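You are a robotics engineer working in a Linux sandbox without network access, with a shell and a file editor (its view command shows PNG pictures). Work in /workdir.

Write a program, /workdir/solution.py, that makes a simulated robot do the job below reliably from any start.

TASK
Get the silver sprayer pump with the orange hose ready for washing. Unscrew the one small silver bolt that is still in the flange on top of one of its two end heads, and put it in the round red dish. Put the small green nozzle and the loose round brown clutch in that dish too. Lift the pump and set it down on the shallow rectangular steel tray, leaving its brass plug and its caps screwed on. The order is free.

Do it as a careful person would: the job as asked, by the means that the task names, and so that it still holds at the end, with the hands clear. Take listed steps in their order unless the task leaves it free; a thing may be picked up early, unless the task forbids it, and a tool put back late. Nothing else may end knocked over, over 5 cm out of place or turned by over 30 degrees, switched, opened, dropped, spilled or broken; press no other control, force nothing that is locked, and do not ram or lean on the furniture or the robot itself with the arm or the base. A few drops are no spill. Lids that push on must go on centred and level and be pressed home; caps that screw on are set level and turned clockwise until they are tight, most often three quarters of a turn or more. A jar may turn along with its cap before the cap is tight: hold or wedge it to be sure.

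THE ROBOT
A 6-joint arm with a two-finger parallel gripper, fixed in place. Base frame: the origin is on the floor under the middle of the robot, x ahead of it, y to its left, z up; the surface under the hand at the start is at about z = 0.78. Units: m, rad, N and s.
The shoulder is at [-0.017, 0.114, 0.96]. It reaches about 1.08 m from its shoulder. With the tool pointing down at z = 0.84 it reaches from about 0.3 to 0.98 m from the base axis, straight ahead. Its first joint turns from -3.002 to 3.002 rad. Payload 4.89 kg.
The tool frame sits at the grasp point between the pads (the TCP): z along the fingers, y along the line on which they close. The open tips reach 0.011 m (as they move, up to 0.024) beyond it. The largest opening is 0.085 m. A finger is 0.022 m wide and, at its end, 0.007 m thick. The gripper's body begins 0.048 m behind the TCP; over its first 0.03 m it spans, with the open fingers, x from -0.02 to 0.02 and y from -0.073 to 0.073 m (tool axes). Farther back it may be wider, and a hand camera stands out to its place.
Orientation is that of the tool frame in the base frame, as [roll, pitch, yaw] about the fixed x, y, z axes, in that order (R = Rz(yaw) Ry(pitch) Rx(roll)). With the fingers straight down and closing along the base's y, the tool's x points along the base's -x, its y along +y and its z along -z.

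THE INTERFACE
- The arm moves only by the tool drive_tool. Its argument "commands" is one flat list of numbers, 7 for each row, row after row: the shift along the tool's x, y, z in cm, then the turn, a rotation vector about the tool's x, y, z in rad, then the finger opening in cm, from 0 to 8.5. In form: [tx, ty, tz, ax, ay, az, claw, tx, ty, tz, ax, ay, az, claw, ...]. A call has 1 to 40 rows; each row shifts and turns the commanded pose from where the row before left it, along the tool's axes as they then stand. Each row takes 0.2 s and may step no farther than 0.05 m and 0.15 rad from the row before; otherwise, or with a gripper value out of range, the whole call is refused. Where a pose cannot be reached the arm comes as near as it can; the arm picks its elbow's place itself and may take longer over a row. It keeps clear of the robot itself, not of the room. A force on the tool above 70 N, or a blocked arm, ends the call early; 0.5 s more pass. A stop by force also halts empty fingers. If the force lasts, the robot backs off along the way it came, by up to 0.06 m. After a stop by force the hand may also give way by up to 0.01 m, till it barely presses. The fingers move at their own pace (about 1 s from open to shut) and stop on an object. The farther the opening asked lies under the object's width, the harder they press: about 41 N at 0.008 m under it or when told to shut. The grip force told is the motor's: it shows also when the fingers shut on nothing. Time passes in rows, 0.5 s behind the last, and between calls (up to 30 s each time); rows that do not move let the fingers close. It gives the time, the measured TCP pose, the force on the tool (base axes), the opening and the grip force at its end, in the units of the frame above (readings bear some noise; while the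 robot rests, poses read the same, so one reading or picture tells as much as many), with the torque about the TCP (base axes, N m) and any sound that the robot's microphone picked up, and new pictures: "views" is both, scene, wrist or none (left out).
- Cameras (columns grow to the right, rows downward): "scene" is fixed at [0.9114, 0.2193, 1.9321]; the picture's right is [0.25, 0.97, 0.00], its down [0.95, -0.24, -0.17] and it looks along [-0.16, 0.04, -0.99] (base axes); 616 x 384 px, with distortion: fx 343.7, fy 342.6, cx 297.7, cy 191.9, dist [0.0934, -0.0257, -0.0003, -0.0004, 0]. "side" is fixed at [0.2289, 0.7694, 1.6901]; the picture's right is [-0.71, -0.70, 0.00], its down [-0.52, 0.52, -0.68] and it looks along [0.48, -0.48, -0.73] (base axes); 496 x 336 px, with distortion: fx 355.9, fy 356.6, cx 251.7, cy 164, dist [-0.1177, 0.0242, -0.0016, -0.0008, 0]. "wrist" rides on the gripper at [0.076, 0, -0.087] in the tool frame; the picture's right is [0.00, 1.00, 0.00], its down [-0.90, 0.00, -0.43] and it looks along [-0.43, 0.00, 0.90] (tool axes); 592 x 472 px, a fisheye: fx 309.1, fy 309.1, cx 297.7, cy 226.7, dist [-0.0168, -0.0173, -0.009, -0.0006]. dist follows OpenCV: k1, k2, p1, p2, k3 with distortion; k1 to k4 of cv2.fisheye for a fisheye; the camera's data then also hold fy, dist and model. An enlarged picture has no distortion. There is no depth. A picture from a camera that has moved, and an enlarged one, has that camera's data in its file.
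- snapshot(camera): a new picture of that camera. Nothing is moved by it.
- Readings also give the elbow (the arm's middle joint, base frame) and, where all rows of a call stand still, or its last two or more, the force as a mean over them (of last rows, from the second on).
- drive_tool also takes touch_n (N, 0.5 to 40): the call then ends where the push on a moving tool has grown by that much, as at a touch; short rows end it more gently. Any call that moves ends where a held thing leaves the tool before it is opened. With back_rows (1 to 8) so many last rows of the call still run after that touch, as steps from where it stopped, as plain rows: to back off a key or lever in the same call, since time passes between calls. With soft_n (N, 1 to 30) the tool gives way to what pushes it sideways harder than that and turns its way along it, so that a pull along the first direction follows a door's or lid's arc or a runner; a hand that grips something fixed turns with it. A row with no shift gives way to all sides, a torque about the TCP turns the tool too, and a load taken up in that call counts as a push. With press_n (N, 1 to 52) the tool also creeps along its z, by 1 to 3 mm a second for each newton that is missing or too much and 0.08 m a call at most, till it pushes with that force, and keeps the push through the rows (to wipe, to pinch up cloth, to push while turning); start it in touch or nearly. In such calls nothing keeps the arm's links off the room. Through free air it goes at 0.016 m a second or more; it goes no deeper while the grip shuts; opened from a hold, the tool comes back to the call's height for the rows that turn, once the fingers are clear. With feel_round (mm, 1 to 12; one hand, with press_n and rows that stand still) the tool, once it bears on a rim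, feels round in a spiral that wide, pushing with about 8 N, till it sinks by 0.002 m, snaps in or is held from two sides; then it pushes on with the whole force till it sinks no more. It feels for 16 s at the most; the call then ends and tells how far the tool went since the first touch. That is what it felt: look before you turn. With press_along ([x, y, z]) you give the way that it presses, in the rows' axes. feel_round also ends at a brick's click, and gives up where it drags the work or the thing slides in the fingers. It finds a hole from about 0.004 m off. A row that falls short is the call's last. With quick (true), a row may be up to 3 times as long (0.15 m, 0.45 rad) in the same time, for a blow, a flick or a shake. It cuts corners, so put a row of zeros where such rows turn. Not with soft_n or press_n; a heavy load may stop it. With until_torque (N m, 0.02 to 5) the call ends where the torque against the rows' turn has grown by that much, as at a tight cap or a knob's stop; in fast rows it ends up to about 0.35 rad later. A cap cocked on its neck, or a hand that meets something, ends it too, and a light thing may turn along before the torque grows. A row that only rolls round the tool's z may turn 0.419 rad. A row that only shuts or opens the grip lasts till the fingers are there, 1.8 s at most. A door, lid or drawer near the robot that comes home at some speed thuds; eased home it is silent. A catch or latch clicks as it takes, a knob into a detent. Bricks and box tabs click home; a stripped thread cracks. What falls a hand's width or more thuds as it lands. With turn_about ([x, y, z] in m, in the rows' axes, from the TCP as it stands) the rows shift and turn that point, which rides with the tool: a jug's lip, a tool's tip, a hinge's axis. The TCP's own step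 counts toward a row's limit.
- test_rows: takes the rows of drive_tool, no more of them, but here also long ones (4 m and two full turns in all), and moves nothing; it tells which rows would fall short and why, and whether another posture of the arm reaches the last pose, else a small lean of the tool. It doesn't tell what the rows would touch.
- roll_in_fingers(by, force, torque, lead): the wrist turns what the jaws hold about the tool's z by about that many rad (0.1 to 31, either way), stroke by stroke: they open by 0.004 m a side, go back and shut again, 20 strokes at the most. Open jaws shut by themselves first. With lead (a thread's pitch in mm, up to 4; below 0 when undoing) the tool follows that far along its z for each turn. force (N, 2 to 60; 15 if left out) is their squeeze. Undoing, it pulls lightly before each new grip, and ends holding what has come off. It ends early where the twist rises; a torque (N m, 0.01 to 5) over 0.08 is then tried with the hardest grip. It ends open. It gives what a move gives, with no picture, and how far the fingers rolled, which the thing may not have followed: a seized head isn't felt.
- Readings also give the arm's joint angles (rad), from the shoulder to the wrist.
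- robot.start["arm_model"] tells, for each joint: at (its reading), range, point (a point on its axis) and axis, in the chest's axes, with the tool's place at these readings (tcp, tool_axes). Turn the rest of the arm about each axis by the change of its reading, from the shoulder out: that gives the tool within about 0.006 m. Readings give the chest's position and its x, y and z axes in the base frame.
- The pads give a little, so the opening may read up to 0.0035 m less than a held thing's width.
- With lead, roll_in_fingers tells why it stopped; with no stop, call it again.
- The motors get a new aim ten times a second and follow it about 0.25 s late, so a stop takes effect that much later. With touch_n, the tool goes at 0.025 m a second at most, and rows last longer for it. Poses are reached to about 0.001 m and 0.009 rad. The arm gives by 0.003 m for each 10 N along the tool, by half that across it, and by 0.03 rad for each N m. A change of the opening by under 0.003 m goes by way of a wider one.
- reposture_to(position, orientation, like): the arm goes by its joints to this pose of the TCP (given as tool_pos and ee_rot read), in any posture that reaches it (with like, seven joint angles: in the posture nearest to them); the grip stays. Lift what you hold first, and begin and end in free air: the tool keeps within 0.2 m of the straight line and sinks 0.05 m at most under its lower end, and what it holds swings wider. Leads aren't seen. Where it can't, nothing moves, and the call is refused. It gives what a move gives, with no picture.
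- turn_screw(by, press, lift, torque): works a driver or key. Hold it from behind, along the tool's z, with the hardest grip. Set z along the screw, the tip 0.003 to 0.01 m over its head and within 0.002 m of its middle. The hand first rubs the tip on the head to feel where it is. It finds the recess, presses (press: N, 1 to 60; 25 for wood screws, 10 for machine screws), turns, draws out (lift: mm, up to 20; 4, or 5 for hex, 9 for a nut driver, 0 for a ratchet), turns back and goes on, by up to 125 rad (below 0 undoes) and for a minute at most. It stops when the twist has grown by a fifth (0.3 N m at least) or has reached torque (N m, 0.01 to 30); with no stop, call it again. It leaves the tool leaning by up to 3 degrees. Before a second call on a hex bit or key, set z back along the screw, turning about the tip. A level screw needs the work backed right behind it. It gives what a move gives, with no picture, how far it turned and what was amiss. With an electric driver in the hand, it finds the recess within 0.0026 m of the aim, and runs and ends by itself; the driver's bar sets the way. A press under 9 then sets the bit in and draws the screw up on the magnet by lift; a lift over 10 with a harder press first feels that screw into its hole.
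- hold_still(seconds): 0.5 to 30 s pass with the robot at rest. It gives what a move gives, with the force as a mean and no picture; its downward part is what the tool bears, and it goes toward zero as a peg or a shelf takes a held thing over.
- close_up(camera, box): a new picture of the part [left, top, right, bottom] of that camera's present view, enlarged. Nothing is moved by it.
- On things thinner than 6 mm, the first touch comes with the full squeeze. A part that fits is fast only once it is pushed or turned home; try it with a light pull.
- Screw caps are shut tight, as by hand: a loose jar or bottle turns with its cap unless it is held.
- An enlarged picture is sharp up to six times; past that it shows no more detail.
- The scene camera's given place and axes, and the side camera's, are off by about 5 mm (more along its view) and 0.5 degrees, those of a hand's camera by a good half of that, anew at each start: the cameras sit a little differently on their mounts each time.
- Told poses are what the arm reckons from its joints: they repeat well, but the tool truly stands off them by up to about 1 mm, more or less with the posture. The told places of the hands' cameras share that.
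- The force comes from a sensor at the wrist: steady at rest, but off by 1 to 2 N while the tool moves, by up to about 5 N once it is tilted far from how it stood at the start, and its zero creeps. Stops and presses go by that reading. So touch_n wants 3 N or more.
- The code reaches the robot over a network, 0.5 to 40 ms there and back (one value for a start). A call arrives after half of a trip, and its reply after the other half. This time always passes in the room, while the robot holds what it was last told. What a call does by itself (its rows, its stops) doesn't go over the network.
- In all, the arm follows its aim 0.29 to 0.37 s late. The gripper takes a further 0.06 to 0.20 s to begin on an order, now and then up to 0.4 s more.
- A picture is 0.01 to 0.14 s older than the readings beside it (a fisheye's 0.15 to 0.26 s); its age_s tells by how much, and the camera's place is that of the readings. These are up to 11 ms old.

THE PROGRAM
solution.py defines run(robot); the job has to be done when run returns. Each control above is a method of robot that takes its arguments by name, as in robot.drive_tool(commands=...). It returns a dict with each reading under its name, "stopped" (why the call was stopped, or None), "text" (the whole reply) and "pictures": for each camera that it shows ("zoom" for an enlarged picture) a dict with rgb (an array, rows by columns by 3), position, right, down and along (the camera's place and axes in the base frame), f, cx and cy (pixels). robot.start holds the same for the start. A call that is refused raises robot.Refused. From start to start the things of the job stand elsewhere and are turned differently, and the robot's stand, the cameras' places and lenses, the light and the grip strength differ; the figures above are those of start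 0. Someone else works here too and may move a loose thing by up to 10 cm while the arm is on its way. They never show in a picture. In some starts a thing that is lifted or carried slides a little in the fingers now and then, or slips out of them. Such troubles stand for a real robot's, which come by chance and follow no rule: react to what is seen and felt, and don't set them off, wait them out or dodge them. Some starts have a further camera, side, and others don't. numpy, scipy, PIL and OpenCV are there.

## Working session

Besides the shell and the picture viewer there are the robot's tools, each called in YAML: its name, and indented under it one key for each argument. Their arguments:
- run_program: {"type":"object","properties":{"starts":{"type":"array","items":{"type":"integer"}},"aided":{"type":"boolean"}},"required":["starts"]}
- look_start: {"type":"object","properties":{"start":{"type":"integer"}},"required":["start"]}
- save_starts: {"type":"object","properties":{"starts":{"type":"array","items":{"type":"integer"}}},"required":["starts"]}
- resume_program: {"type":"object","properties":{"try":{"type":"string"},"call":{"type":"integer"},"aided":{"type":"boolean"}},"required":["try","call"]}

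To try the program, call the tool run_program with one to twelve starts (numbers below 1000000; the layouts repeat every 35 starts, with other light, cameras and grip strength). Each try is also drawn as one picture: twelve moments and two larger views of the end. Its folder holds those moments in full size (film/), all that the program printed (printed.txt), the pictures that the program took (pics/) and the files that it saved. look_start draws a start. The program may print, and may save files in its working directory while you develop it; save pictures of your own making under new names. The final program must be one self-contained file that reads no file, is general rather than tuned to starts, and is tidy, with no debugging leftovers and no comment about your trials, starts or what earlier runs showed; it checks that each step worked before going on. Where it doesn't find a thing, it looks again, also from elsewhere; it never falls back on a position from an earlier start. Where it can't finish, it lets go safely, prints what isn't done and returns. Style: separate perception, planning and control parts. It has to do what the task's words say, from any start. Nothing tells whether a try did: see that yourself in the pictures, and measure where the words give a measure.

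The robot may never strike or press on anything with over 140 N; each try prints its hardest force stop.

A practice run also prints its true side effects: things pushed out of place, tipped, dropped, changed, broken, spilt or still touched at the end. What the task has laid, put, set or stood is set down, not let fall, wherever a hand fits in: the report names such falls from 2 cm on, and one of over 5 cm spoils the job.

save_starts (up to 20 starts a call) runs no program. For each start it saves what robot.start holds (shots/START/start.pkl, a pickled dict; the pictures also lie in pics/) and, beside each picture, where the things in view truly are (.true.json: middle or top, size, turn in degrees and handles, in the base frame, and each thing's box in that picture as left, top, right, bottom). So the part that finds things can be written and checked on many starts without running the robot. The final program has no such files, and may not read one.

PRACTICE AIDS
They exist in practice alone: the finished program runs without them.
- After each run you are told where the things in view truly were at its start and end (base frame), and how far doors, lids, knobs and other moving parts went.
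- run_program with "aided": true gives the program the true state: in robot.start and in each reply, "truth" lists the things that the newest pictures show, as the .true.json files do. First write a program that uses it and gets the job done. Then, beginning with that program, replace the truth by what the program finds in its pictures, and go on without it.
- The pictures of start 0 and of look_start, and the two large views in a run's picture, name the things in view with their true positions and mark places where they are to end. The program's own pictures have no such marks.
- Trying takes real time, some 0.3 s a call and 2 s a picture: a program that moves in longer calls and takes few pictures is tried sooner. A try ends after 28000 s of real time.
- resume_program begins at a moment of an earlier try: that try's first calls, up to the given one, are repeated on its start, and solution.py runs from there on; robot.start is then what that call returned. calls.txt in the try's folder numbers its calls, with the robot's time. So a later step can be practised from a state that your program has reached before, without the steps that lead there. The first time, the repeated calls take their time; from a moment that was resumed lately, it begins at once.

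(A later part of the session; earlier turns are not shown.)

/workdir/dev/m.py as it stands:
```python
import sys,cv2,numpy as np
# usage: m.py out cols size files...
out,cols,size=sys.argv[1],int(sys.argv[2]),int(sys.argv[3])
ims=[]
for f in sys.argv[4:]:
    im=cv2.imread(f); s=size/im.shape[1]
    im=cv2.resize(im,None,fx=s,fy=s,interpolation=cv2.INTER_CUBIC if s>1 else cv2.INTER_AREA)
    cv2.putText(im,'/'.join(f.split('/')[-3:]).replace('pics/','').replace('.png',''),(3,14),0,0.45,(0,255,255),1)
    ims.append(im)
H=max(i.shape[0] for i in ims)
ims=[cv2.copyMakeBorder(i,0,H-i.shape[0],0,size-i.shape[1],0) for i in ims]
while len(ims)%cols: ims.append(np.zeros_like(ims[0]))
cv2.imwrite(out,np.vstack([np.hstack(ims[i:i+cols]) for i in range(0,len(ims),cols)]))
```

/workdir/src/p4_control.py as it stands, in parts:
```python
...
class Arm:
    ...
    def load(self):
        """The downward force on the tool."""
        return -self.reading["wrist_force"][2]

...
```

run_program:
  starts: [9,2,1,20]

```text
start 9: the program ran to its end; ended at 647 s after 267 calls; force stops 0; side effects: none; picture: runs/026_start9/film.png
truly, at the start (base frame, m): green nozzle middle [0.644, 0.36, 0.784], turned -158.0 degrees; red tank lid middle [1.044, 0.045, 0.794], turned 83.0 degrees; sprayer pump middle [0.77, 0.475, 0.825], turned -82.0 degrees; steel parts tray middle [0.45, 0.23, 0.791], turned -90.0 degrees; loose clutch middle [0.646, 0.32, 0.785], turned -90.0 degrees; small screwdriver middle [0.595, 0.049, 0.786], turned 162.0 degrees; blue rag middle [0.72, 0.067, 0.793]; 4.5 mm T-handle hex key middle [0.666, -0.032, 0.785], turned -80.0 degrees; long T-spanner middle [0.702, -0.014, 0.796], turned 16.0 degrees; 10 mm spanner middle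 [0.729, 0.332, 0.783], turned -92.0 degrees; 3 mm T-handle hex key middle [0.714, -0.048, 0.787], turned -117.0 degrees; grease cup middle [0.775, 0.381, 0.833], turned 98.0 degrees; 4 mm T-handle hex key middle [0.794, -0.009, 0.785], turned -86.0 degrees; steel pin middle [0.8, 0.034, 0.789], turned -172.0 degrees; clutch drum middle [0.693, 0.464, 0.825], turned to 0.0 degrees (shut 0.0, open 360.0); 3 mm T-handle hex key middle [0.822, -0.03, 0.787], turned -98.0 degrees
truly, at the end (base frame, m): red tank lid middle [1.044, 0.045, 0.794], turned 83.0 degrees; right head's rear bolt hole middle [0.57, 0.286, 0.85], turned 0.0 degrees; sprayer pump middle [0.448, 0.23, 0.827], turned 0.0 degrees; steel parts tray middle [0.45, 0.23, 0.791], turned -90.0 degrees; loose clutch middle [1.026, 0.061, 0.796], turned -87.0 degrees; drain plug middle [0.449, 0.284, 0.866], turned 0.0 degrees; grease cup middle [0.542, 0.222, 0.835], turned 180.0 degrees; clutch drum middle [0.448, 0.153, 0.829], turned to 0.1 degrees (shut 0.0, open 360.0); oil cap middle [0.449, 0.317, 0.829], turned 0.0 degrees; grease cup middle [0.354, 0.223, 0.835], turned 180.0 degrees; small screwdriver middle [0.595, 0.049, 0.786], turned 162.0 degrees; 10 mm spanner middle [0.727, 0.334, 0.783], turned -92.0 degrees; short T-spanner middle [0.544, 0.51, 0.786], turned 18.0 degrees; blue rag middle [0.72, 0.067, 0.793]; 4.5 mm T-handle hex key middle [0.666, -0.032, 0.785], turned -80.0 degrees; long T-spanner middle [0.702, -0.014, 0.796], turned 16.0 degrees
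truly, parts that move: clutch drum turns from 0 (shut) to 360 (open) degrees: 0 at the start, 0 to 0.1 on the way, 0.1 at the end; clutch rotor turns from 0 (shut) to 360 (open) degrees: 0 at the start, 0 to 0 on the way, 0 at the end; primer bulb slides from 0 (shut) to 6 (open) mm: -0 at the start, -0 to -0 on the way, -0 at the end; choke lever turns from 0 (shut) to 60 (open) degrees: 0 at the start, 0 to 0 on the way, 0 at the end; clutch rotor turns from 0 (shut) to 360 (open) degrees: 0 at the start, 0 to 0 on the way, 0 at the end; clutch rotor turns from 0 (shut) to 360 (open) degrees: -0 at the start, -0 to -0 on the way, -0 at the end; starter handle slides from 0 (shut) to 450 (open) mm: -0 at the start, -0 to -0 on the way, -0 at the end

start 2: the program ran to its end; ended at 715 s after 390 calls; force stops 0; side effects: none; picture: runs/026_start2/film.png
truly, at the start (base frame, m): green nozzle middle [0.644, 0.36, 0.784], turned -158.0 degrees; red tank lid middle [0.89, 0.212, 0.794], turned -177.0 degrees; sprayer pump middle [0.77, 0.475, 0.825], turned -82.0 degrees; steel parts tray middle [0.45, 0.23, 0.791], turned -90.0 degrees; loose clutch middle [0.646, 0.32, 0.785], turned -90.0 degrees; small screwdriver middle [0.595, 0.049, 0.786], turned 162.0 degrees; blue rag middle [0.72, 0.067, 0.793]; 4.5 mm T-handle hex key middle [0.666, -0.032, 0.785], turned -80.0 degrees; long T-spanner middle [0.702, -0.014, 0.796], turned 16.0 degrees; 3 mm T-handle hex key middle [0.714, -0.048, 0.787], turned -117.0 degrees; 10 mm spanner middle [0.729, 0.332, 0.783], turned -92.0 degrees; 4 mm T-handle hex key middle [0.794, -0.009, 0.785], turned -86.0 degrees; steel pin middle [0.8, 0.034, 0.789], turned -172.0 degrees; grease cup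 middle [0.775, 0.381, 0.833], turned 98.0 degrees; 3 mm T-handle hex key middle [0.822, -0.03, 0.787], turned -98.0 degrees; long socket screw middle [0.859, 0.192, 0.788], turned 105.0 degrees
truly, at the end (base frame, m): green nozzle middle [0.924, 0.212, 0.788], turned 153.0 degrees; red tank lid middle [0.89, 0.212, 0.794], turned -177.0 degrees; sprayer pump middle [0.448, 0.228, 0.827], turned 0.0 degrees; steel parts tray middle [0.45, 0.23, 0.791], turned -90.0 degrees; loose clutch middle [0.876, 0.194, 0.796], turned -156.0 degrees; drain plug middle [0.449, 0.282, 0.866], turned 0.0 degrees; grease cup middle [0.542, 0.22, 0.835], turned 180.0 degrees; head bolt middle [0.57, 0.285, 0.853], turned 0.0 degrees; clutch drum middle [0.448, 0.151, 0.829], turned to 0.1 degrees (shut 0.0, open 360.0); oil cap middle [0.449, 0.316, 0.829], turned 0.0 degrees; grease cup middle [0.354, 0.221, 0.835], turned 180.0 degrees; small screwdriver middle [0.595, 0.049, 0.786], turned 162.0 degrees; 10 mm spanner middle [0.731, 0.332, 0.783], turned -91.0 degrees; short T-spanner middle [0.544, 0.51, 0.786], turned 18.0 degrees; blue rag middle [0.72, 0.067, 0.793]; 4.5 mm T-handle hex key middle [0.666, -0.032, 0.785], turned -80.0 degrees
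truly, parts that move: clutch drum turns from 0 (shut) to 360 (open) degrees: 0 at the start, 0 to 0.1 on the way, 0.1 at the end; clutch rotor turns from 0 (shut) to 360 (open) degrees: 0 at the start, 0 to 0 on the way, 0 at the end
While trying to unscrew the bolt and put it in the dish: the fingers do not hold the 10 mm spanner.
While trying to unscrew the bolt and put it in the dish: the fingers do not hold the 10 mm spanner.
While trying to unscrew the bolt and put it in the dish: the fingers do not hold the 10 mm spanner.
While trying to unscrew the bolt and put it in the dish: the fingers do not hold the 10 mm spanner.
While trying to unscrew the bolt and put it in the dish: the fingers do not hold the 10 mm spanner.
While trying to unscrew the bolt and put it in the dish: the fingers do not hold the 10 mm spanner.
Not done: unscrew the bolt and put it in the dish.

start 1: the program ran to its end; ended at 577 s after 245 calls; force stops 0; side effects: green nozzle was let fall 4 cm into its place; picture: runs/026_start1/film.png
truly, at the start (base frame, m): red tank lid middle [1.081, 0.044, 0.794], turned 96.0 degrees; sprayer pump middle [0.769, 0.475, 0.825], turned -82.0 degrees; steel parts tray middle [0.45, 0.23, 0.791], turned -90.0 degrees; loose clutch middle [0.646, 0.321, 0.785], turned -90.0 degrees; clutch rotor middle [0.425, 0.675, 0.84], turned to -0.0 degrees (shut 0.0, open 360.0); primer bulb middle [0.395, 0.738, 0.873], slid to -0.0 (shut 0.0, open 0.006); stripped engine middle [0.451, 0.697, 0.844], turned -90.0 degrees; choke lever middle [0.437, 0.771, 0.893], turned to 0.0 degrees (shut 0.0, open 60.0); short T-spanner middle [0.544, 0.51, 0.786], turned 18.0 degrees
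truly, at the end (base frame, m): red tank lid middle [1.081, 0.044, 0.794], turned 96.0 degrees; right head's rear bolt hole middle [0.569, 0.285, 0.85], turned -1.0 degrees; sprayer pump middle [0.447, 0.229, 0.827], turned -1.0 degrees; steel parts tray middle [0.45, 0.23, 0.791], turned -90.0 degrees; loose clutch middle [1.062, 0.061, 0.796], turned -82.0 degrees; drain plug middle [0.448, 0.284, 0.866], turned -1.0 degrees; grease cup middle [0.541, 0.221, 0.835], turned 179.0 degrees; clutch drum middle [0.446, 0.152, 0.829], turned to -0.2 degrees (shut 0.0, open 360.0); oil cap middle [0.448, 0.317, 0.829], turned -1.0 degrees; grease cup middle [0.353, 0.223, 0.836], turned 179.0 degrees; small screwdriver middle [0.595, 0.049, 0.786], turned 162.0 degrees; 10 mm spanner middle [0.729, 0.333, 0.783], turned -92.0 degrees; short T-spanner middle [0.544, 0.51, 0.786], turned 18.0 degrees; blue rag middle [0.72, 0.067, 0.793]; 4.5 mm T-handle hex key middle [0.666, -0.032, 0.785], turned -80.0 degrees; long T-spanner middle [0.702, -0.014, 0.796], turned 16.0 degrees
truly, parts that move: clutch rotor turns from 0 (shut) to 360 (open) degrees: -0 at the start, -0 to -0 on the way, 0 at the end; primer bulb slides from 0 (shut) to 6 (open) mm: -0 at the start, -0 to -0 on the way, -0 at the end; choke lever turns from 0 (shut) to 60 (open) degrees: 0 at the start, 0 to 0 on the way, -0 at the end; clutch drum turns from 0 (shut) to 360 (open) degrees: 0 at the start, -0.2 to 0.1 on the way, -0.2 at the end; starter handle slides from 0 (shut) to 450 (open) mm: -0 at the start, -0 to -0 on the way, -0 at the end
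While trying to put the clutch in the dish: the fingers do not hold the clutch.

start 20: the program ran to its end; ended at 881 s after 532 calls; force stops 0; side effects: green nozzle was let fall 3 cm into its place; picture: runs/026_start20/film.png
truly, at the start (base frame, m): green nozzle middle [0.644, 0.36, 0.784], turned -158.0 degrees; red tank lid middle [1.049, -0.021, 0.794], turned 0.0 degrees; sprayer pump middle [0.769, 0.475, 0.825], turned -82.0 degrees; steel parts tray middle [0.45, 0.23, 0.791], turned -90.0 degrees; loose clutch middle [0.646, 0.321, 0.785], turned -90.0 degrees; green screwdriver middle [0.755, -0.314, 0.941], turned -58.0 degrees; cleaning brush middle [0.806, -0.294, 0.94], turned 122.0 degrees; 19 mm plug spanner middle [0.834, -0.258, 0.945], turned -59.0 degrees; tool tray middle [0.831, -0.285, 0.942], turned -58.0 degrees; yellow screwdriver middle [0.888, -0.24, 0.943], turned -59.0 degrees; long T-spanner middle [0.702, -0.014, 0.796], turned 16.0 degrees; 24 mm spanner middle [0.48, -0.372, 0.787], turned -88.0 degrees; 12 mm spanner middle [0.868, -0.252, 0.938], turned -58.0 degrees; teal screwdriver middle [0.906, -0.227, 0.943], turned -57.0 degrees; 4.5 mm T-handle hex key middle [0.666, -0.032, 0.785], turned -80.0 degrees; small screwdriver middle [0.595, 0.049, 0.786], turned 162.0 degrees
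truly, at the end (base frame, m): red tank lid middle [1.049, -0.021, 0.794], turned 0.0 degrees; right head's rear bolt hole middle [0.71, 0.323, 0.842], turned 3.0 degrees; sprayer pump middle [0.591, 0.258, 0.823], turned 3.0 degrees; steel parts tray middle [0.446, 0.227, 0.791], turned -88.0 degrees; loose clutch middle [1.03, -0.022, 0.798], turned 174.0 degrees; drain plug middle [0.59, 0.313, 0.862], turned 3.0 degrees; grease cup middle [0.686, 0.256, 0.828], turned -177.0 degrees; clutch drum middle [0.596, 0.181, 0.826], turned to 1.0 degrees (shut 0.0, open 360.0); oil cap middle [0.586, 0.346, 0.824], turned 3.0 degrees; grease cup middle [0.498, 0.245, 0.835], turned -176.0 degrees; 10 mm spanner middle [0.729, 0.333, 0.783], turned -92.0 degrees; blue rag middle [0.72, 0.067, 0.793]; small screwdriver middle [0.595, 0.049, 0.786], turned 162.0 degrees; 4.5 mm T-handle hex key middle [0.666, -0.032, 0.785], turned -80.0 degrees; short T-spanner middle [0.544, 0.51, 0.786], turned 18.0 degrees; 4 mm T-handle hex key middle [0.794, -0.009, 0.785], turned -86.0 degrees
truly, parts that move: clutch drum turns from 0 (shut) to 360 (open) degrees: 0 at the start, 0 to 1 on the way, 1 at the end; clutch rotor turns from 0 (shut) to 360 (open) degrees: 0 at the start, 0 to 0 on the way, 0 at the end; primer bulb slides from 0 (shut) to 6 (open) mm: -0 at the start, -0 to -0 on the way, -0 at the end; choke lever turns from 0 (shut) to 60 (open) degrees: 0 at the start, 0 to 0 on the way, -0 at the end; starter handle slides from 0 (shut) to 450 (open) mm: -0 at the start, -0 to -0 on the way, -0 at the end; pressure knob turns from 0 (shut) to 300 (open) degrees: -0 at the start, -0 to -0 on the way, -0 at the end; clutch rotor turns from 0 (shut) to 360 (open)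 degrees: 0 at the start, 0 to 0 on the way, 0 at the end; clutch rotor turns from 0 (shut) to 360 (open) degrees: -0 at the start, -0 to -0 on the way, -0 at the end
While trying to unscrew the bolt and put it in the dish: what the fingers held has slipped out.
While trying to unscrew the bolt and put it in the dish: the bolt is nowhere to be seen.
While trying to unscrew the bolt and put it in the dish: the bolt is nowhere to be seen.
While trying to unscrew the bolt and put it in the dish: the bolt is nowhere to be seen.
While trying to unscrew the bolt and put it in the dish: the bolt is nowhere to be seen.
While trying to unscrew the bolt and put it in the dish: the bolt is nowhere to be seen.
Not done: unscrew the bolt and put it in the dish.
```

```bash
cd /workdir; echo S2; grep -n -A14 "> take  10 mm" runs/026_start2/log.txt | head -16 | cut -c1-170;  grep -B1 "! take" runs/026_start2/log.txt | grep rows | cut -c1-120; echo S9;  grep -A62 "> take  10 mm" runs/026_start9/log.txt | cut -c1-170
```

```text
S2
176: 187.7   > take  10 mm spanner V47 P(726.3 267.0 780.0 a-92.0 s0.86)
177- 187.7    plan_grasp 10 mm spanner P(726.3 267.0 780.0 a-92.0 s0.86) V47 arr -> T(728.3 325.0 805.7 y88.0 l0.0) 
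178- 187.7    . #111 rows 17  -> [727.7 324.3 865.9] F[0.2 0.1 0.4] Mz 0.02 w24.0 
179- 193.9    locate V50 10 mm spanner P(726.3 267.0 780.0 a-92.0 s0.86) 0.008 0.3 -> P(727.1 266.6 780.0 a-92.0 s0.78) 
180- 193.9    . #114 rows 1  -> [728.8 324.2 866. ] F[-0.1 -0.1  0.4] Mz 0.02 w24.0 
181- 195.4    . #115 rows 11 touch -> [729.  323.5 812. ] F[ 0.1 -0.1  0.8] Mz 0.01 w24.0 
182- 198.3    . #116 rows 3 touch -> [729.2 323.6 806.2] F[0.1 0.2 0.6] Mz 0.02 w24.0 
183- 199.6    . #117 rows 1  -> [729.2 323.6 806.2] F[0.2 0.1 0.8] Mz 0.01 w24.0 
184- 200.5    . #118 rows 3  -> [729.  323.5 807.1] F[-0.3 -0.1  3.1] Mz 0.01 w0.0 
185- 202.3   ! take Slipped('the fingers do not hold the 10 mm spanner')
186- 202.3  ! loosen_with_spanner Slipped('the fingers do not hold the 10 mm spanner')
187- 202.3 ! put_bolt_in_dish Slipped('the fingers do not hold the 10 mm spanner')
188- 202.3 > let_go 
189- 202.3  . #119 rows 3  -> [728.9 323.5 806.2] F[-0.1  0.3  0.3] Mz 0.01 w9.9 
190- 203.8  . #120 rows 14  -> [ 729.   323.9 1000. ] F[0.  0.1 0.1] Mz -0.01 w9.9 
--
 200.5    . #118 rows 3  -> [729.  323.5 807.1] F[-0.3 -0.1  3.1] Mz 0.01 w0.0 
 283.5    . #164 rows 3  -> [728.3 324.4 806.9] F[-0.4  0.1  2.9] Mz -0.01 w0.0 
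 369.1    . #211 rows 3  -> [730.6 314.  806.9] F[-0.6  0.5  3.5] Mz 0.00 w0.0 
 453.1    . #257 rows 3  -> [728.  324.4 807. ] F[-0.2  0.5  2.4] Mz 0.01 w0.0 
 538.0    . #303 rows 3  -> [727.8 323.9 807.1] F[0.2 0.9 2.8] Mz -0.01 w0.0 
 624.4    . #350 rows 3  -> [728.4 314.4 806.8] F[0.  0.4 2.8] Mz -0.01 w0.0 
S9
 217.6   > take  10 mm spanner V51 P(726.8 267.1 780.0 a-92.1 s0.78)
 217.6    plan_grasp 10 mm spanner P(726.8 267.1 780.0 a-92.1 s0.78) V51 arr -> T(728.6 315.1 805.7 y87.9 l0.0) 
 217.6    . #120 rows 17  -> [728.  313.9 865.6] F[0.8 0.8 0.6] Mz 0.01 w24.1 
 223.6    locate V54 10 mm spanner P(726.8 267.1 780.0 a-92.1 s0.78) 0.008 0.3 -> P(727.1 265.9 780.0 a-91.9 s0.72) 
 223.6    . #123 rows 1  -> [728.2 313.2 865.9] F[1.2 0.7 0.4] Mz 0.01 w24.1 
 225.0    . #124 rows 11 touch -> [728.1 313.1 812.1] F[ 0.4 -0.3  0.8] Mz 0.03 w24.1 
 227.8    . #125 rows 3 touch -> [728.3 313.1 805.8] F[ 0.5  0.8 -0.3] Mz 0.00 w24.1 
 229.1    . #126 rows 1  -> [728.2 313.1 806. ] F[ 0.5  0.6 -0.1] Mz 0.00 w24.1 
 229.9    . #127 rows 3  -> [728.2 313.1 806.1] F[0.7 0.3 0.6] Mz -0.01 w8.5 
 231.5   take -> P(727.1 265.9 780.0 a-91.9 s0.72) 
 231.5   > carry  10 mm spanner T(728.7 313.9 809.8 y88.1 l0.0) T(726.7 253.9 809.8 y88.1 l0.0) T(726.7 253.9 883.5 y88.1 l0.0)
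 231.5    . #128 rows 30 touch -> [725.8 253.2 883.8] F[ 1.3  0.2 -1.1] Mz -0.01 w8.5 
 238.2   carry -> True 
 238.2   > spanner_in_hand  P(725.1 206.0 857.7 a-91.9 s0.72)
 238.2    locate V55 10 mm spanner P(725.1 206.0 857.7 a-91.9 s0.72) 0.012 0.3 -> P(724.8 205.5 857.7 a-91.9 s0.42) 
 238.2   spanner_in_hand -> P(724.8 205.5 857.7 a-91.9 s0.42) 
 238.2   > pull_spanner  P(724.8 205.5 857.7 a-91.9 s0.42) T(726.7 253.9 883.5 y88.1 l0.0) P(842.7 362.2 780.0 a8.1 s0.29) 1.715 0.75
 238.2    > carry  10 mm spanner T(854.4 279.6 883.5 y-81.7 l0.0) T(851.7 298.4 883.5 y-81.7 l0.0)
 238.2     . #130 rows 40 touch -> [811.7 270.  883.2] F[ 0.2 -0.2 -0.8] Mz -0.01 w8.5 
 247.3     . #131 rows 26 touch -> [850.7 298.1 883.6] F[ 0.7 -0.4 -0.3] Mz 0.00 w8.5 
 253.2    carry -> True 
 253.2    . #132 rows 5 press,press -> [850.3 302.9 883.6] F[ 1.1 -0.7 -0.6] Mz -0.01 w8.5 
 254.8    . #133 rows 5 press,press -> [850.1 304.7 883.1] F[ 1.4 -0.7 -0.3] Mz -0.01 w8.5 
 256.4    . #134 rows 5 press,press -> [851.1 306.7 883.6] F[ 0.1 -0.2 -0.2] Mz 0.02 w8.5 
 258.1    . #135 rows 5 press,press -> [849.1 310.5 884.4] F[ 4.1 -0.5 -0.3] Mz -0.16 w8.5 
 259.7    . #136 rows 5 press,press -> [849.9 315.2 883.5] F[-1.1 -0.8 -0.1] Mz 0.05 w8.5 
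 261.3    . #137 rows 18  -> [879.4 331.3 883.5] F[ 2.9 -0.1  0. ] Mz -0.03 w8.5 
 265.6    . #138 rows 20  -> [904.4 308.  882.7] F[ 0.8  0.7 -0.1] Mz 0.00 w8.5 
 270.2   > spanner_in_hand  P(868.6 340.0 857.7 a-221.7 s0.42)
 270.2    locate V56 10 mm spanner P(868.6 340.0 857.7 a-221.7 s0.42) 0.012 0.3 -> P(868.9 338.5 857.7 a-222.0 s0.42) 
 270.2   spanner_in_hand -> P(868.9 338.5 857.7 a-222.0 s0.42) 
 270.2   locate V58 bolt head P(842.7 362.2 780.0 a8.1 s0.29) 0.002 3.142 -> P(842.8 362.2 780.0 a-14.6 s0.33) 
 270.2   > carry  10 mm spanner T(725.7 253.2 883.5 y88.5 l0.0) T(725.7 253.2 809.8 y88.5 l0.0) T(727.7 313.2 809.8 y88.5 l0.0)
 270.2    . #142 rows 40 touch -> [749.1 261.5 883.4] F[ 1.7 -0.2  0.2] Mz 0.00 w8.5 
 279.4    . #143 rows 35 touch -> [726.9 314.5 809.5] F[ 1.   0.6 -0.6] Mz -0.01 w8.5 
 287.1   carry -> True 
 287.1   . #144 rows 5 touch -> [727.1 314.5 806. ] F[ 0.8 -0.1  0. ] Mz 0.00 w8.5 
 288.7   . #145 rows 3  -> [727.  314.3 805.5] F[ 0.4  0.2 -0.2] Mz 0.00 w23.7 
 290.1   . #146 rows 6  -> [726.9 314.6 836.3] F[ 0.7  0.  -0.7] Mz -0.01 w23.7 
 291.9  > unscrew  P(842.7 362.2 780.0 a8.1 s0.29) 0.8859
 291.9   > flats  P(842.7 362.2 780.0 a8.1 s0.29) 0
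 291.9    . #147 rows 37  -> [842.5 364.  929.4] F[ 0.6 -0.3  0. ] Mz 0.00 w50.4 
 300.0    . #148 rows 2  -> [842.6 362.  930.4] F[0.6 0.4 0. ] Mz -0.01 w50.4 
 301.0    locate V60 bolt head P(842.7 362.2 780.0 a8.1 s0.29) 0.002 3.142 -> P(843.9 362.2 780.0 a-14.6 s0.55) 
 301.0   flats -> -0.2552 
 301.0   > straddle  P(842.7 362.2 780.0 a8.1 s0.29) 0.1277 0.8859
 301.0    . #151 rows 23  -> [845.7 362.5 893.3] F[1.2 0.4 0.5] Mz -0.01 w15.6 
 306.3    . #152 rows 15 touch -> [845.8 362.4 881.1] F[1.3 0.2 0.3] Mz 0.01 w15.6 
 310.0    . #153 rows 1  -> [845.7 362.4 881.2] F[1.2 0.4 0.4] Mz 0.01 w15.6 
 310.8   straddle -> 0.8813 
 310.8   . #154 rows 13 turn_ -> [845.3 363.7 881.2] F[ 0.3 -0.3 -4.7] Mz 0.01 w10.0 
 314.4   . #155 rows 2  -> [845.3 363.6 881.1] F[-0.6 -0.4  0.2] Mz 0.00 w10.0 
 315.5   . #156 rows 19 turn_ -> [845.7 363.9 881.4] F[ 0.5  0.  -5. ] Mz 0.01 w10.0 
 320.7   . #157 rows 2  -> [845.7 363.9 881.3] F[ 0.4 -0.1  0.5] Mz 0.00 w10.0 
 321.7   . #158 rows 19 turn_ -> [845.3 363.8 881.6] F[ 0.   0.5 -5.2] Mz -0.01 w10.0 
 327.1   . #159 rows 2  -> [845.3 363.7 881.4] F[-0.6  0.2 -0.1] Mz -0.02 w10.0 
 328.1   . #160 rows 19 turn_ -> [845.3 363.8 882.1] F[ 0.2  0.6 -4.9] Mz 0.00 w10.0 
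 333.4   . #161 rows 2  -> [845.3 363.7 882. ] F[-0.1  0.1 -0.2] Mz 0.00 w10.0 
 334.5   . #162 rows 19 turn_ -> [845.4 363.8 882.6] F[ 0.3 -0.1 -2.3] Mz 0.02 w10.0 
 339.6   . #163 rows 2  -> [845.4 363.8 882.6] F[0.4 0.1 0.3] Mz 0.01 w10.0 
 340.7   . #164 rows 19 turn_ -> [845.6 364.  882. ] F[ 0.8 -0.1 -4.2] Mz 0.01 w10.0 
 346.0   . #165 rows 2  -> [845.6 363.9 881.8] F[0.3 0.  0. ] Mz 0.02 w10.0 
 347.1   . #166 rows 19 turn_ -> [845.8 364.  882.5] F[ 0.5 -0.9 -5.6] Mz 0.00 w10.0 
```

```bash
cd /workdir; for s in 1 20; do echo S$s; grep -A16 "> deliver  nozzle" runs/026_start$s/log.txt | cut -c1-200; done; grep -B8 -A22 -m1 "slipped out" runs/026_start20/log.txt | cut -c1-220; grep -A60 "> set_pump" runs/026_start20/log.txt | grep -v "rows" | cut -c1-200
```

```text
S1
 128.1  > deliver  nozzle P(1077.5 45.3 780.0 a0.0 s0.72)  0.0257
 128.1   plan_release nozzle P(1077.5 45.3 780.0 a0.0 s0.72)  [[1066.3   61.8   26.   796. ]] -> T(1084.4 21.4 824.1 y2.5 l30.1) 
 128.1   > carry_across  nozzle T(1084.4 21.4 850.9 y2.5 l30.1) 0.0257
 128.1    > carry  nozzle T(644.5 360.3 850.9 y21.7 l0.0) T(644.5 360.3 850.9 y21.7 l0.0) T(667.6 342.5 850.9 y20.7 l1.6) T(690.8 324.6 850.9 y19.7 l3.2) T(713.9 306.8 850.9 y18.7 l4.7) T(737.1 289.0 
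 128.1     . #82 rows 40 touch -> [760.6 269.9 850.8] F[ 0.9  0.7 -0.1] Mz -0.01 w8.3 
 137.5     . #83 rows 40 touch -> [914.  150.6 851.3] F[ 1.3  0.4 -0.5] Mz -0.04 w8.3 
 146.1     . #84 rows 40 touch -> [1067.3   30.8  851.2] F[ 1.4  0.1 -0.2] Mz -0.04 w8.3 
 154.7     . #85 rows 6 touch -> [1082.2   18.4  851.5] F[ 1.   0.2 -0.7] Mz -0.04 w8.3 
 156.5    carry -> True 
 156.5   locate V33 dish P(1077.5 45.3 780.0 a0.0 s0.72) 0.13 -> P(1078.3 44.3 780.0 a0.0 s0.64) 
 156.5   . #87 rows 14 touch -> [1086.6   19.6  858.3] F[ 0.8  0.8 -0.4] Mz -0.09 w8.3 stopped in row 14: the arm was blocked (forearm on something outside); the commanded pose 
 159.9   . #88 rows 3  -> [1087.1   22.5  858.1] F[ 1.   0.  -0.1] Mz -0.04 w15.8 hardest press of base, trunk or arm so far: 83 N | stops so far: 1
 161.1   . #89 rows 6  -> [1087.3   19.   883.9] F[ 0.4  0.6 -0.3] Mz -0.10 w15.8 hardest press of base, trunk or arm so far: 83 N | stops so far: 1
 162.9   > find  dish
 162.9    . #90 rows 8  -> [1011.3   41.5  995.6] F[1.3 1.  0.3] Mz -0.07 w15.8 hardest press of base, trunk or arm so far: 83 N | stops so far: 1
 165.1    . #91 rows 2  -> [1010.8   42.3 1000.5] F[ 1.4  1.  -0.9] Mz -0.09 w15.8 hardest press of base, trunk or arm so far: 83 N | stops so far: 1
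 166.1    locate V34 dish P(1077.5 45.3 780.0 a0.0 s0.72) 0.13 -> P(1076.7 44.7 780.0 a0.0 s0.71) 
S20
 107.4  > deliver  nozzle P(1047.1 -20.2 780.0 a0.0 s0.65)  0.0257
 107.4   plan_release nozzle P(1047.1 -20.2 780.0 a0.0 s0.65)  [[1029.4  -25.5   26.   796. ]] -> T(1061.7 9.2 824.3 y-1.2 l24.4) 
 107.4   > carry_across  nozzle T(1061.7 9.2 851.1 y-1.2 l24.4) 0.0257
 107.4    > carry  nozzle T(644.1 359.5 851.1 y24.7 l0.0) T(644.1 359.5 851.1 y24.7 l0.0) T(666.1 341.1 851.1 y23.4 l1.3) T(688.1 322.7 851.1 y22.0 l2.6) T(710.0 304.2 851.1 y20.6 l3.8) T(732.0 285.8 
 107.4     . #62 rows 40 touch -> [754.7 266.6 851. ] F[ 0.1  0.7 -0.4] Mz 0.00 w8.4 
 116.6     . #63 rows 40 touch -> [901.  144.3 850.3] F[-0.3  0.2 -0.6] Mz -0.03 w8.4 
 125.3     . #64 rows 40 touch -> [1047.6   21.3  850. ] F[-0.5  0.8 -0.2] Mz -0.09 w8.4 
 133.9     . #65 rows 6 touch -> [1062.4    9.   850. ] F[ 0.   0.6 -0.8] Mz -0.07 w8.4 
 135.7    carry -> True 
 135.7   locate V26 dish P(1047.1 -20.2 780.0 a0.0 s0.65) 0.13 -> P(1047.9 -20.2 780.0 a0.0 s0.57) 
 135.7   . #67 rows 14 touch -> [1062.2    9.7  833.4] F[-0.6  0.3 -0.4] Mz -0.05 w8.4 
 139.2   . #68 rows 3  -> [1062.5    9.4  833.7] F[-0.4  0.4  0. ] Mz -0.07 w15.9 
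 140.7   . #69 rows 6  -> [1061.9    9.   854.2] F[ 0.4  1.  -0.2] Mz -0.07 w15.9 
 142.5   > find  dish
 142.5    . #70 rows 9  -> [1004.4  -19.6 1000.9] F[ 0.   1.3 -0.6] Mz -0.06 w15.9 
 144.9    . #71 rows 2  -> [1003.4  -19.6  999.7] F[ 0.3  0.9 -0.1] Mz -0.06 w15.9 
 145.9    locate V27 dish P(1047.1 -20.2 780.0 a0.0 s0.65) 0.13 -> P(1046.3 -20.8 780.0 a0.0 s0.62) 
 442.6   . #183 rows 14 touch -> [845.  364.5 900.9] F[ 0.3  0.2 -1.1] Mz -0.03 w9.9 
 446.0  > deliver  bolt P(1047.7 -20.4 780.0 a0.0 s0.65)  0.0374
 446.0   plan_release bolt P(1047.7 -20.4 780.0 a0.0 s0.65)  arr -> T(1067.7 -26.1 824.3 y-1.2 l25.8) 
 446.0   > carry_across  bolt T(1067.7 -26.1 862.8 y-1.2 l25.8) 0.0374
 446.0    > carry  bolt T(844.9 364.4 922.4 y38.2 l0.0) T(844.9 364.4 922.4 y38.2 l0.0) T(859.7 338.4 922.4 y35.6 l1.7) T(874.6 312.3 922.4 y33.0 l3.4) T(889.4 286.3 922.4 y30.3 l5.2) T(904.3 260.3 862.8 y27.7 l6.9) T(91
 446.0     . #184 rows 40 touch -> [911.9 247.8 864.6] F[-0.8  0.6 -0.7] Mz -0.03 w9.9 
 455.3     . #185 rows 40 touch -> [1011.8   74.5  864.5] F[ 0.1  0.9 -0.8] Mz -0.05 w9.9 
 463.9     . #186 rows 25 touch -> [1017.7   62.6  865.4] F[-0.2  0.  -0.6] Mz -0.05 w0.0 stopped in row 5: the held thing left the tool; the commanded pose is now the measured one
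 465.4    ! carry Slipped('what the fingers held has slipped out')
 465.4   ! carry_across Slipped('what the fingers held has slipped out')
 465.4  ! deliver Slipped('what the fingers held has slipped out')
 465.4 ! put_bolt_in_dish Slipped('what the fingers held has slipped out')
 465.4 > let_go 
 465.4  . #187 rows 3  -> [1017.4   63.   864.7] F[-0.4  0.3 -1.5] Mz -0.06 w9.9 
 467.0  . #188 rows 10  -> [1017.6   63.1  998.5] F[ 0.2  0.8 -2. ] Mz -0.08 w9.9 
 469.6 let_go -> False 
 469.6 > put_bolt_in_dish 
 469.6  > put_in_dish  bolt
 469.6   > find  dish
 469.6    . #189 rows 5  -> [1003.6  -19.6  999.5] F[-0.4  0.7 -0.5] Mz -0.06 w9.9 
 471.2    locate V46 dish P(1047.7 -20.4 780.0 a0.0 s0.65) 0.13 -> P(1046.3 -20.4 780.0 a0.0 s0.64) 
 471.2    locate V47 dish P(1046.3 -20.4 780.0 a0.0 s0.64) 0.008 0.3 -> P(1047.3 -20.4 780.0 a0.0 s0.66) 
 471.2   find -> [V46 P(1047.3 -20.4 780.0 a0.0 s0.66)] 
 471.2   > find  bolt
 471.2    . #192 rows 5  -> [977.   60.3 999. ] F[ 0.1  0.3 -0.2] Mz -0.04 w9.9 
 473.1    locate V48 bolt P(1017.7 62.6 780.0 a0.0 s0.00) 0.13 -> P(1094.2 -34.3 780.0 a-108.0 s0.37) 
 473.1    . #194 rows 5  -> [1016.4  -31.8  999.1] F[-0.1  0.3 -1.1] Mz -0.03 w9.9 
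 474.9    locate V49 bolt P(1094.2 -34.3 780.0 a-108.0 s0.37) 0.13 -> P(1091.2 -38.2 780.0 a69.5 s0.28) 
 474.9    locate V50 bolt P(1091.2 -38.2 780.0 a69.5 s0.28) 0.008 0.3 -> P(1096.3 -36.7 780.0 a65.4 s0.21) 
 474.9    candidates V bolt -> [] 
 474.9    . #198 rows 18  -> [ 599.   299.4 1119.4] F[ 0.5 -0.1 -0.7] Mz 0.00 w9.9 
 809.2 > set_pump_in_tray 
 809.2  > find  tray
 809.2   candidates V tray -> [P(464.8 232.3 780.0 a-90.0 s0.41) P(857.5 -298.4 780.0 a31.3 s0.32) P(105.5 -113.3 780.0 a89.2 s0.28)] 
 813.6   locate V192 tray P(464.8 232.3 780.0 a-90.0 s0.41) 0.13 -> P(449.3 229.3 780.0 a-90.0 s0.52) 
 813.6   locate V193 tray P(449.3 229.3 780.0 a-90.0 s0.52) 0.008 0.3 -> P(449.5 229.3 780.0 a-90.0 s0.53) 
 813.6  find -> [V192 P(449.5 229.3 780.0 a-90.0 s0.53)] 
 813.6  > find  pump
 817.6   locate V194 pump P(804.7 479.5 780.0 a8.2 s0.55) 0.13 -> P(805.4 478.8 780.0 a8.4 s0.50) 
 817.6   locate V195 pump P(805.4 478.8 780.0 a8.4 s0.50) 0.008 0.3 -> P(805.4 479.5 780.0 a8.4 s0.55) 
 817.6  find -> [V194 P(805.4 479.5 780.0 a8.4 s0.55)] 
 817.6  > take  pump V194 P(805.4 479.5 780.0 a8.4 s0.55)
 817.6   plan_grasp pump P(805.4 479.5 780.0 a8.4 s0.55) V194 [] -> T(782.6 476.1 859.9 y8.4 l0.0) 
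 822.2   locate V196 pump P(805.4 479.5 780.0 a8.4 s0.55) 0.008 0.3 -> P(805.4 479.5 780.0 a8.4 s0.55) 
 830.4  take -> P(805.4 479.5 780.0 a8.4 s0.55) 
 836.4  > carry  pump T(794.3 397.0 900.4 y8.4 l0.0) T(619.5 273.3 900.4 y90.0 l0.0)
 849.9  carry -> True 
 849.9  locate V197 tray P(449.5 229.3 780.0 a-90.0 s0.53) 0.13 -> P(448.8 232.0 780.0 a-88.4 s0.33) 
 849.9  > carry  pump T(449.5 243.3 900.4 y90.0 l0.0)
 852.1  carry -> False 
 852.1  locate V198 pump P(449.5 266.3 820.0 a90.0 s0.55) 0.012 0.2 -> P(444.8 263.1 820.0 a82.0 s0.04) 
 869.9  > find  pump
 873.5   locate V199 pump P(449.5 266.3 780.0 a90.0 s0.00) 0.13 -> P(589.6 292.8 780.0 a92.6 s0.31) 
 877.3   locate V200 pump P(589.6 292.8 780.0 a92.6 s0.31) 0.13 -> P(589.7 294.1 780.0 a93.5 s0.48) 
 877.3   locate V201 pump P(589.7 294.1 780.0 a93.5 s0.48) 0.008 0.3 -> P(589.8 294.8 780.0 a93.5 s0.51) 
 877.3  find -> [V200 P(589.8 294.8 780.0 a93.5 s0.51)] 
 877.3 > let_go 
 881.3 let_go -> False 
```

```bash
cd /workdir; grep -h "plan_release" runs/026_start*/log.txt | sed 's/\[.*\]//' | cut -c1-140; grep -h "hardest press" runs/026_start*/log.txt | cut -c1-10 | head -1; for s in 1 9 20; do grep -c "hardest press" runs/026_start$s/log.txt; done; python3 - <<'EOF'
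import json,glob
seen=set()
for s in range(35):
    f=glob.glob(f'shots/{s}/pics/*scene*.true.json')+glob.glob(f'shots/{s}/*scene*.true.json')
    T=json.load(open(f[0])); T=T if isinstance(T,list) else T.get('things',T)
    for t in T:
        if t['name'] in('red tank lid',): print(s,t['centre'][:2],end='; ')
        if t['size'][2]>0.06 or t['foot_top_z'][1]>0.84:
            k=(t['name'],round(t['centre'][0],2))
            if k not in seen and s==1: seen.add(k); print('\n   ',t['name'],t['centre'],t['size'],t['yaw'],t['foot_top_z'])
EOF
python3 - <<'EOF'
import pickle
d=pickle.load(open('/workdir/shots/1/start.pkl','rb')); print(d['arm_model']); print(d['joint angles'],d['elbow'])
EOF
R=runs/026_start20; python3 dev/m.py v/r3.png 3 440 $R/V046.jpg $R/V048.jpg $R/V197.jpg $R/V198.jpg runs/026_start9/V055.jpg runs/026_start9/V058.jpg
```

```text
  72.4   plan_release clutch P(1077.3 45.3 780.0 a0.0 s0.75)   -> T(1056.7 62.1 821.0 y2.5 l22.9) 
 128.1   plan_release nozzle P(1077.5 45.3 780.0 a0.0 s0.72)   -> T(1084.4 21.4 824.1 y2.5 l30.1) 
 473.2   plan_release bolt P(1077.3 44.7 780.0 a0.0 s0.75)  arr -> T(1062.7 9.1 824.3 y2.5 l24.4) 
  46.9   plan_release clutch P(890.0 211.8 780.0 a0.0 s0.80)   -> T(876.3 194.7 818.4 y-25.8 l0.0) 
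  91.5   plan_release nozzle P(889.4 211.6 780.0 a0.0 s0.79)   -> T(924.6 211.6 821.9 y-25.8 l0.0) 
  50.8   plan_release clutch P(1047.5 -20.8 780.0 a0.0 s0.66)   -> T(1026.1 -20.5 820.8 y-41.3 l18.6) 
 107.4   plan_release nozzle P(1047.1 -20.2 780.0 a0.0 s0.65)   -> T(1061.7 9.2 824.3 y-1.2 l24.4) 
 446.0   plan_release bolt P(1047.7 -20.4 780.0 a0.0 s0.65)  arr -> T(1067.7 -26.1 824.3 y-1.2 l25.8) 
  47.8   plan_release clutch P(1044.3 45.0 780.0 a0.0 s0.79)   -> T(1022.6 62.2 820.8 y-37.5 l18.6) 
 101.3   plan_release nozzle P(1042.9 44.8 780.0 a0.0 s0.78)   -> T(1036.7 8.6 824.2 y-37.5 l21.5) 
 541.9   plan_release bolt P(1042.9 44.2 780.0 a0.0 s0.79)  arr -> T(1052.3 32.9 824.2 y-37.5 l28.6) 
 159.9   .
123
0
0
0 [0.989, 0.058]; {'at': [0.89204, -0.0747, 0.0, 1.76104, 1.68581, 1.57132, 0.89099], 'range': [[-2.96706, 2.96706], [-1.65806, 1.95477], [0.0, 0.0], [0.03491, 2.86234], [-1.15192, 4.76475], [-2.96706, 2.96706], [-3.05433, 3.05433]], 'point': [[0.06, 0.0, 0.0], [-0.0474, 0.0866, 0.0], [-0.0474, 0.0866, 0.0], [0.0347, -0.0203, 0.4238], [0.2791, 0.2828, 0.3786], [0.1803, 0.3625, 0.3786], [0.2431, 0.4403, 0.2785]], 'axis': [[0.0, 0.0, 1.0], [-0.7783, 0.6279, 0.0], [0.0, 0.0, 0.0], [-0.7783, 0.6279, 0.0], [0.7783, -0.6279, 0.0], [-0.6279, -0.7783, 0.0006], [0.0, -0.0008, -1.0]], 'slides': [False, False, False, False, False, False, False], 'tcp': [0.2431, 0.4402, 0.1365], 'tool_axes': [[-1.0, -0.001, 0.0], [-0.001, 1.0, -0.0008], [0.0, -0.0008, -1.0]]}
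[0.892, -0.075, 0.0, 1.761, 1.686, 1.571, 0.892] [0.0349, -0.0199, 1.3841]Traceback (most recent call last):
  File "<stdin>", line 8, in <module>
KeyError: 'size'
```

View /workdir/v/r3.png

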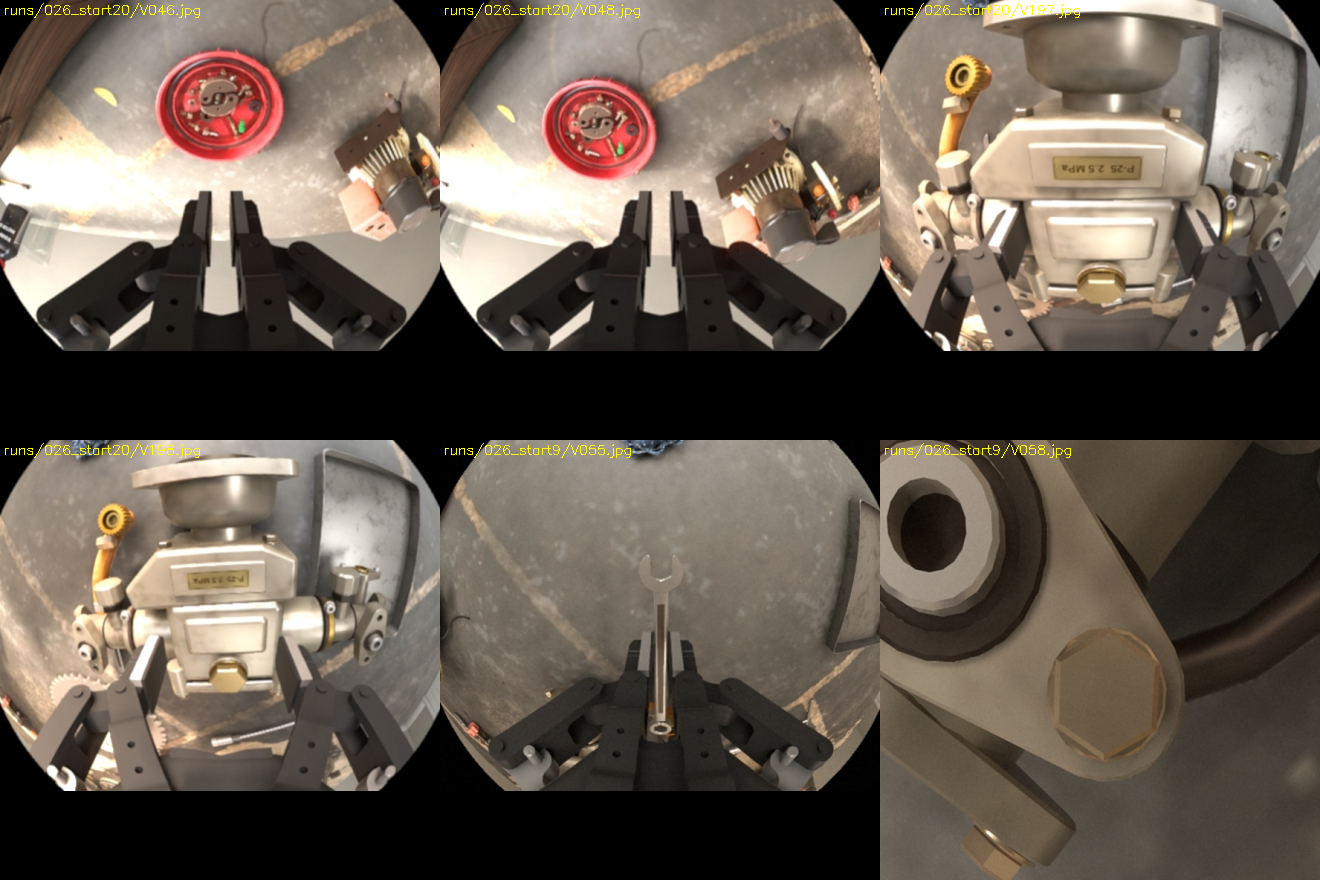

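```bash
cd /workdir; grep -A8 "locate V197" runs/026_start20/log.txt | cut -c1-220; R=runs/026_start20; python3 - <<'EOF'
import json,glob
for s in range(35):
    f=glob.glob(f'shots/{s}/pics/*scene*.true.json')+glob.glob(f'shots/{s}/*scene*.true.json')
    T=json.load(open(f[0])); T=T if isinstance(T,list) else T.get('things',T)
    for t in T:
        if t['name'] in('red tank lid',): print(s,t['centre'][:2],end='; ')
seen={}
for f in glob.glob('shots/*/**/*.true.json',recursive=True):
    T=json.load(open(f)); T=T if isinstance(T,list) else T.get('things',T)
    p=[t for t in T if t['name']=='sprayer pump']
    if p and abs(p[0]['centre'][1]-0.475)<0.01:
        for t in T:
            if t.get('foot_top_z',[0,0])[1]>0.86 and 'size' in t: seen.setdefault((t['name'],round(t['centre'][0],1)),t)
for t in seen.values(): print('\n',t['name'],t['centre'],t['size'],t['yaw'],t['foot_top_z'],end='')
EOF
grep "locate V.* dish" $R/log.txt | sed -n '8,13p' | cut -c1-60; python3 dev/m.py v/r3.png 2 600 $R/V030.jpg $R/V047.jpg
```

```text
 849.9  locate V197 tray P(449.5 229.3 780.0 a-90.0 s0.53) 0.13 -> P(448.8 232.0 780.0 a-88.4 s0.33) 
 849.9  > carry  pump T(449.5 243.3 900.4 y90.0 l0.0)
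 849.9   . #520 rows 37 touch -> [603.3 270.6 902.9] F[-0.8  0.8  0. ] Mz 0.01 w44.1 stopped in row 5: the force on the tool changed by as much as was asked; the commanded pos
 852.1  carry -> False 
 852.1  locate V198 pump P(449.5 266.3 820.0 a90.0 s0.55) 0.012 0.2 -> P(444.8 263.1 820.0 a82.0 s0.04) 
 852.1  . #522 rows 40 touch -> [528.5 258.6 872.8] F[-0.5  0.5  0.3] Mz -0.01 w0.0 
 862.3  . #523 rows 40 touch -> [506.5 255.3 870.8] F[-2.3  0.8  2.6] Mz -0.01 w0.0 stopped in row 15: the force on the tool changed by as much as was asked; the commanded po
 865.9  . #524 rows 3  -> [506.2 255.4 870.3] F[-1.5  0.6  0.4] Mz -0.01 w86.1 
 867.2  . #525 rows 10  -> [506.5 255.4 920.1] F[-0.8  0.7 -0.6] Mz -0.01 w85.2 
0 [0.989, 0.058]; 1 [1.081, 0.044]; 2 [0.89, 0.212]; 3 [1.048, -0.02]; 4 [0.966, 0.105]; 5 [1.038, 0.051]; 6 [1.029, 0.078]; 7 [0.995, -0.047]; 8 [0.996, 0.015]; 9 [1.044, 0.045]; 10 [0.993, 0.024]; 11 [1.012, 0.019]; 12 [0.957, 0.03]; 13 [0.993, -0.018]; 14 [1.032, 0.045]; 15 [0.999, 0.072]; 16 [1.047, 0.022]; 17 [1.062, 0.002]; 18 [0.996, -0.015]; 19 [1.018, 0.012]; 20 [1.049, -0.021]; 21 [1.001, -0.016]; 22 [1.047, 0.022]; 23 [0.965, 0.075]; 24 [1.038, 0.021]; 25 [0.996, -0.032]; 26 [0.981, 0.02]; 27 [0.999, 0.022]; 28 [0.856, 0.164]; 29 [0.992, 0.002]; 30 [1.028, 0.061]; 31 [1.004, 0.019]; 32 [0.886, 0.172]; 33 [1.041, 0.023]; 34 [1.022, 0.027]; 
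 sprayer pump [0.769, 0.475, 0.825] [0.294, 0.178, 0.09] -82.0 [0.78, 0.87]
 head bolt [0.843, 0.363, 0.853] [0.012, 0.01, 0.017] -82.0 [0.844, 0.861]
 drain plug [0.822, 0.482, 0.865] [0.028, 0.024, 0.012] -82.0 [0.86, 0.871]
 stripped engine [0.451, 0.697, 0.844] [0.214, 0.219, 0.128] -90.0 [0.78, 0.908]
 black-hooded engine [0.679, 0.686, 0.87] [0.142, 0.167, 0.18] -90.0 [0.779, 0.96]
 green screwdriver [0.755, -0.314, 0.941] [0.13, 0.014, 0.013] -58.0 [0.934, 0.947]
 cleaning brush [0.806, -0.294, 0.94] [0.16, 0.046, 0.012] 122.0 [0.934, 0.946]
 19 mm plug spanner [0.834, -0.258, 0.945] [0.136, 0.023, 0.026] -59.0 [0.928, 0.963]
 tool tray [0.831, -0.285, 0.942] [0.196, 0.224, 0.028] -58.0 [0.928, 0.956]
 yellow screwdriver [0.888, -0.24, 0.943] [0.162, 0.018, 0.017] -59.0 [0.934, 0.951]
 teal screwdriver [0.906, -0.227, 0.943] [0.155, 0.018, 0.017] -57.0 [0.934, 0.951]
 12 mm spanner [0.868, -0.252, 0.938] [0.161, 0.028, 0.007] -58.0 [0.934, 0.941] 135.7   locate V26 dish P(1047.1 -20.2 780.0 a0.0 s0.65) 0.
 145.9    locate V27 dish P(1047.1 -20.2 780.0 a0.0 s0.65) 0
 145.9    locate V28 dish P(1046.3 -20.8 780.0 a0.0 s0.62) 0
 147.3   locate V29 dish P(1046.9 -20.8 780.0 a0.0 s0.66) 0.
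 147.3   locate V30 dish P(1046.1 -21.4 780.0 a0.0 s0.64) 0.
 471.2    locate V46 dish P(1047.7 -20.4 780.0 a0.0 s0.65) 0
```

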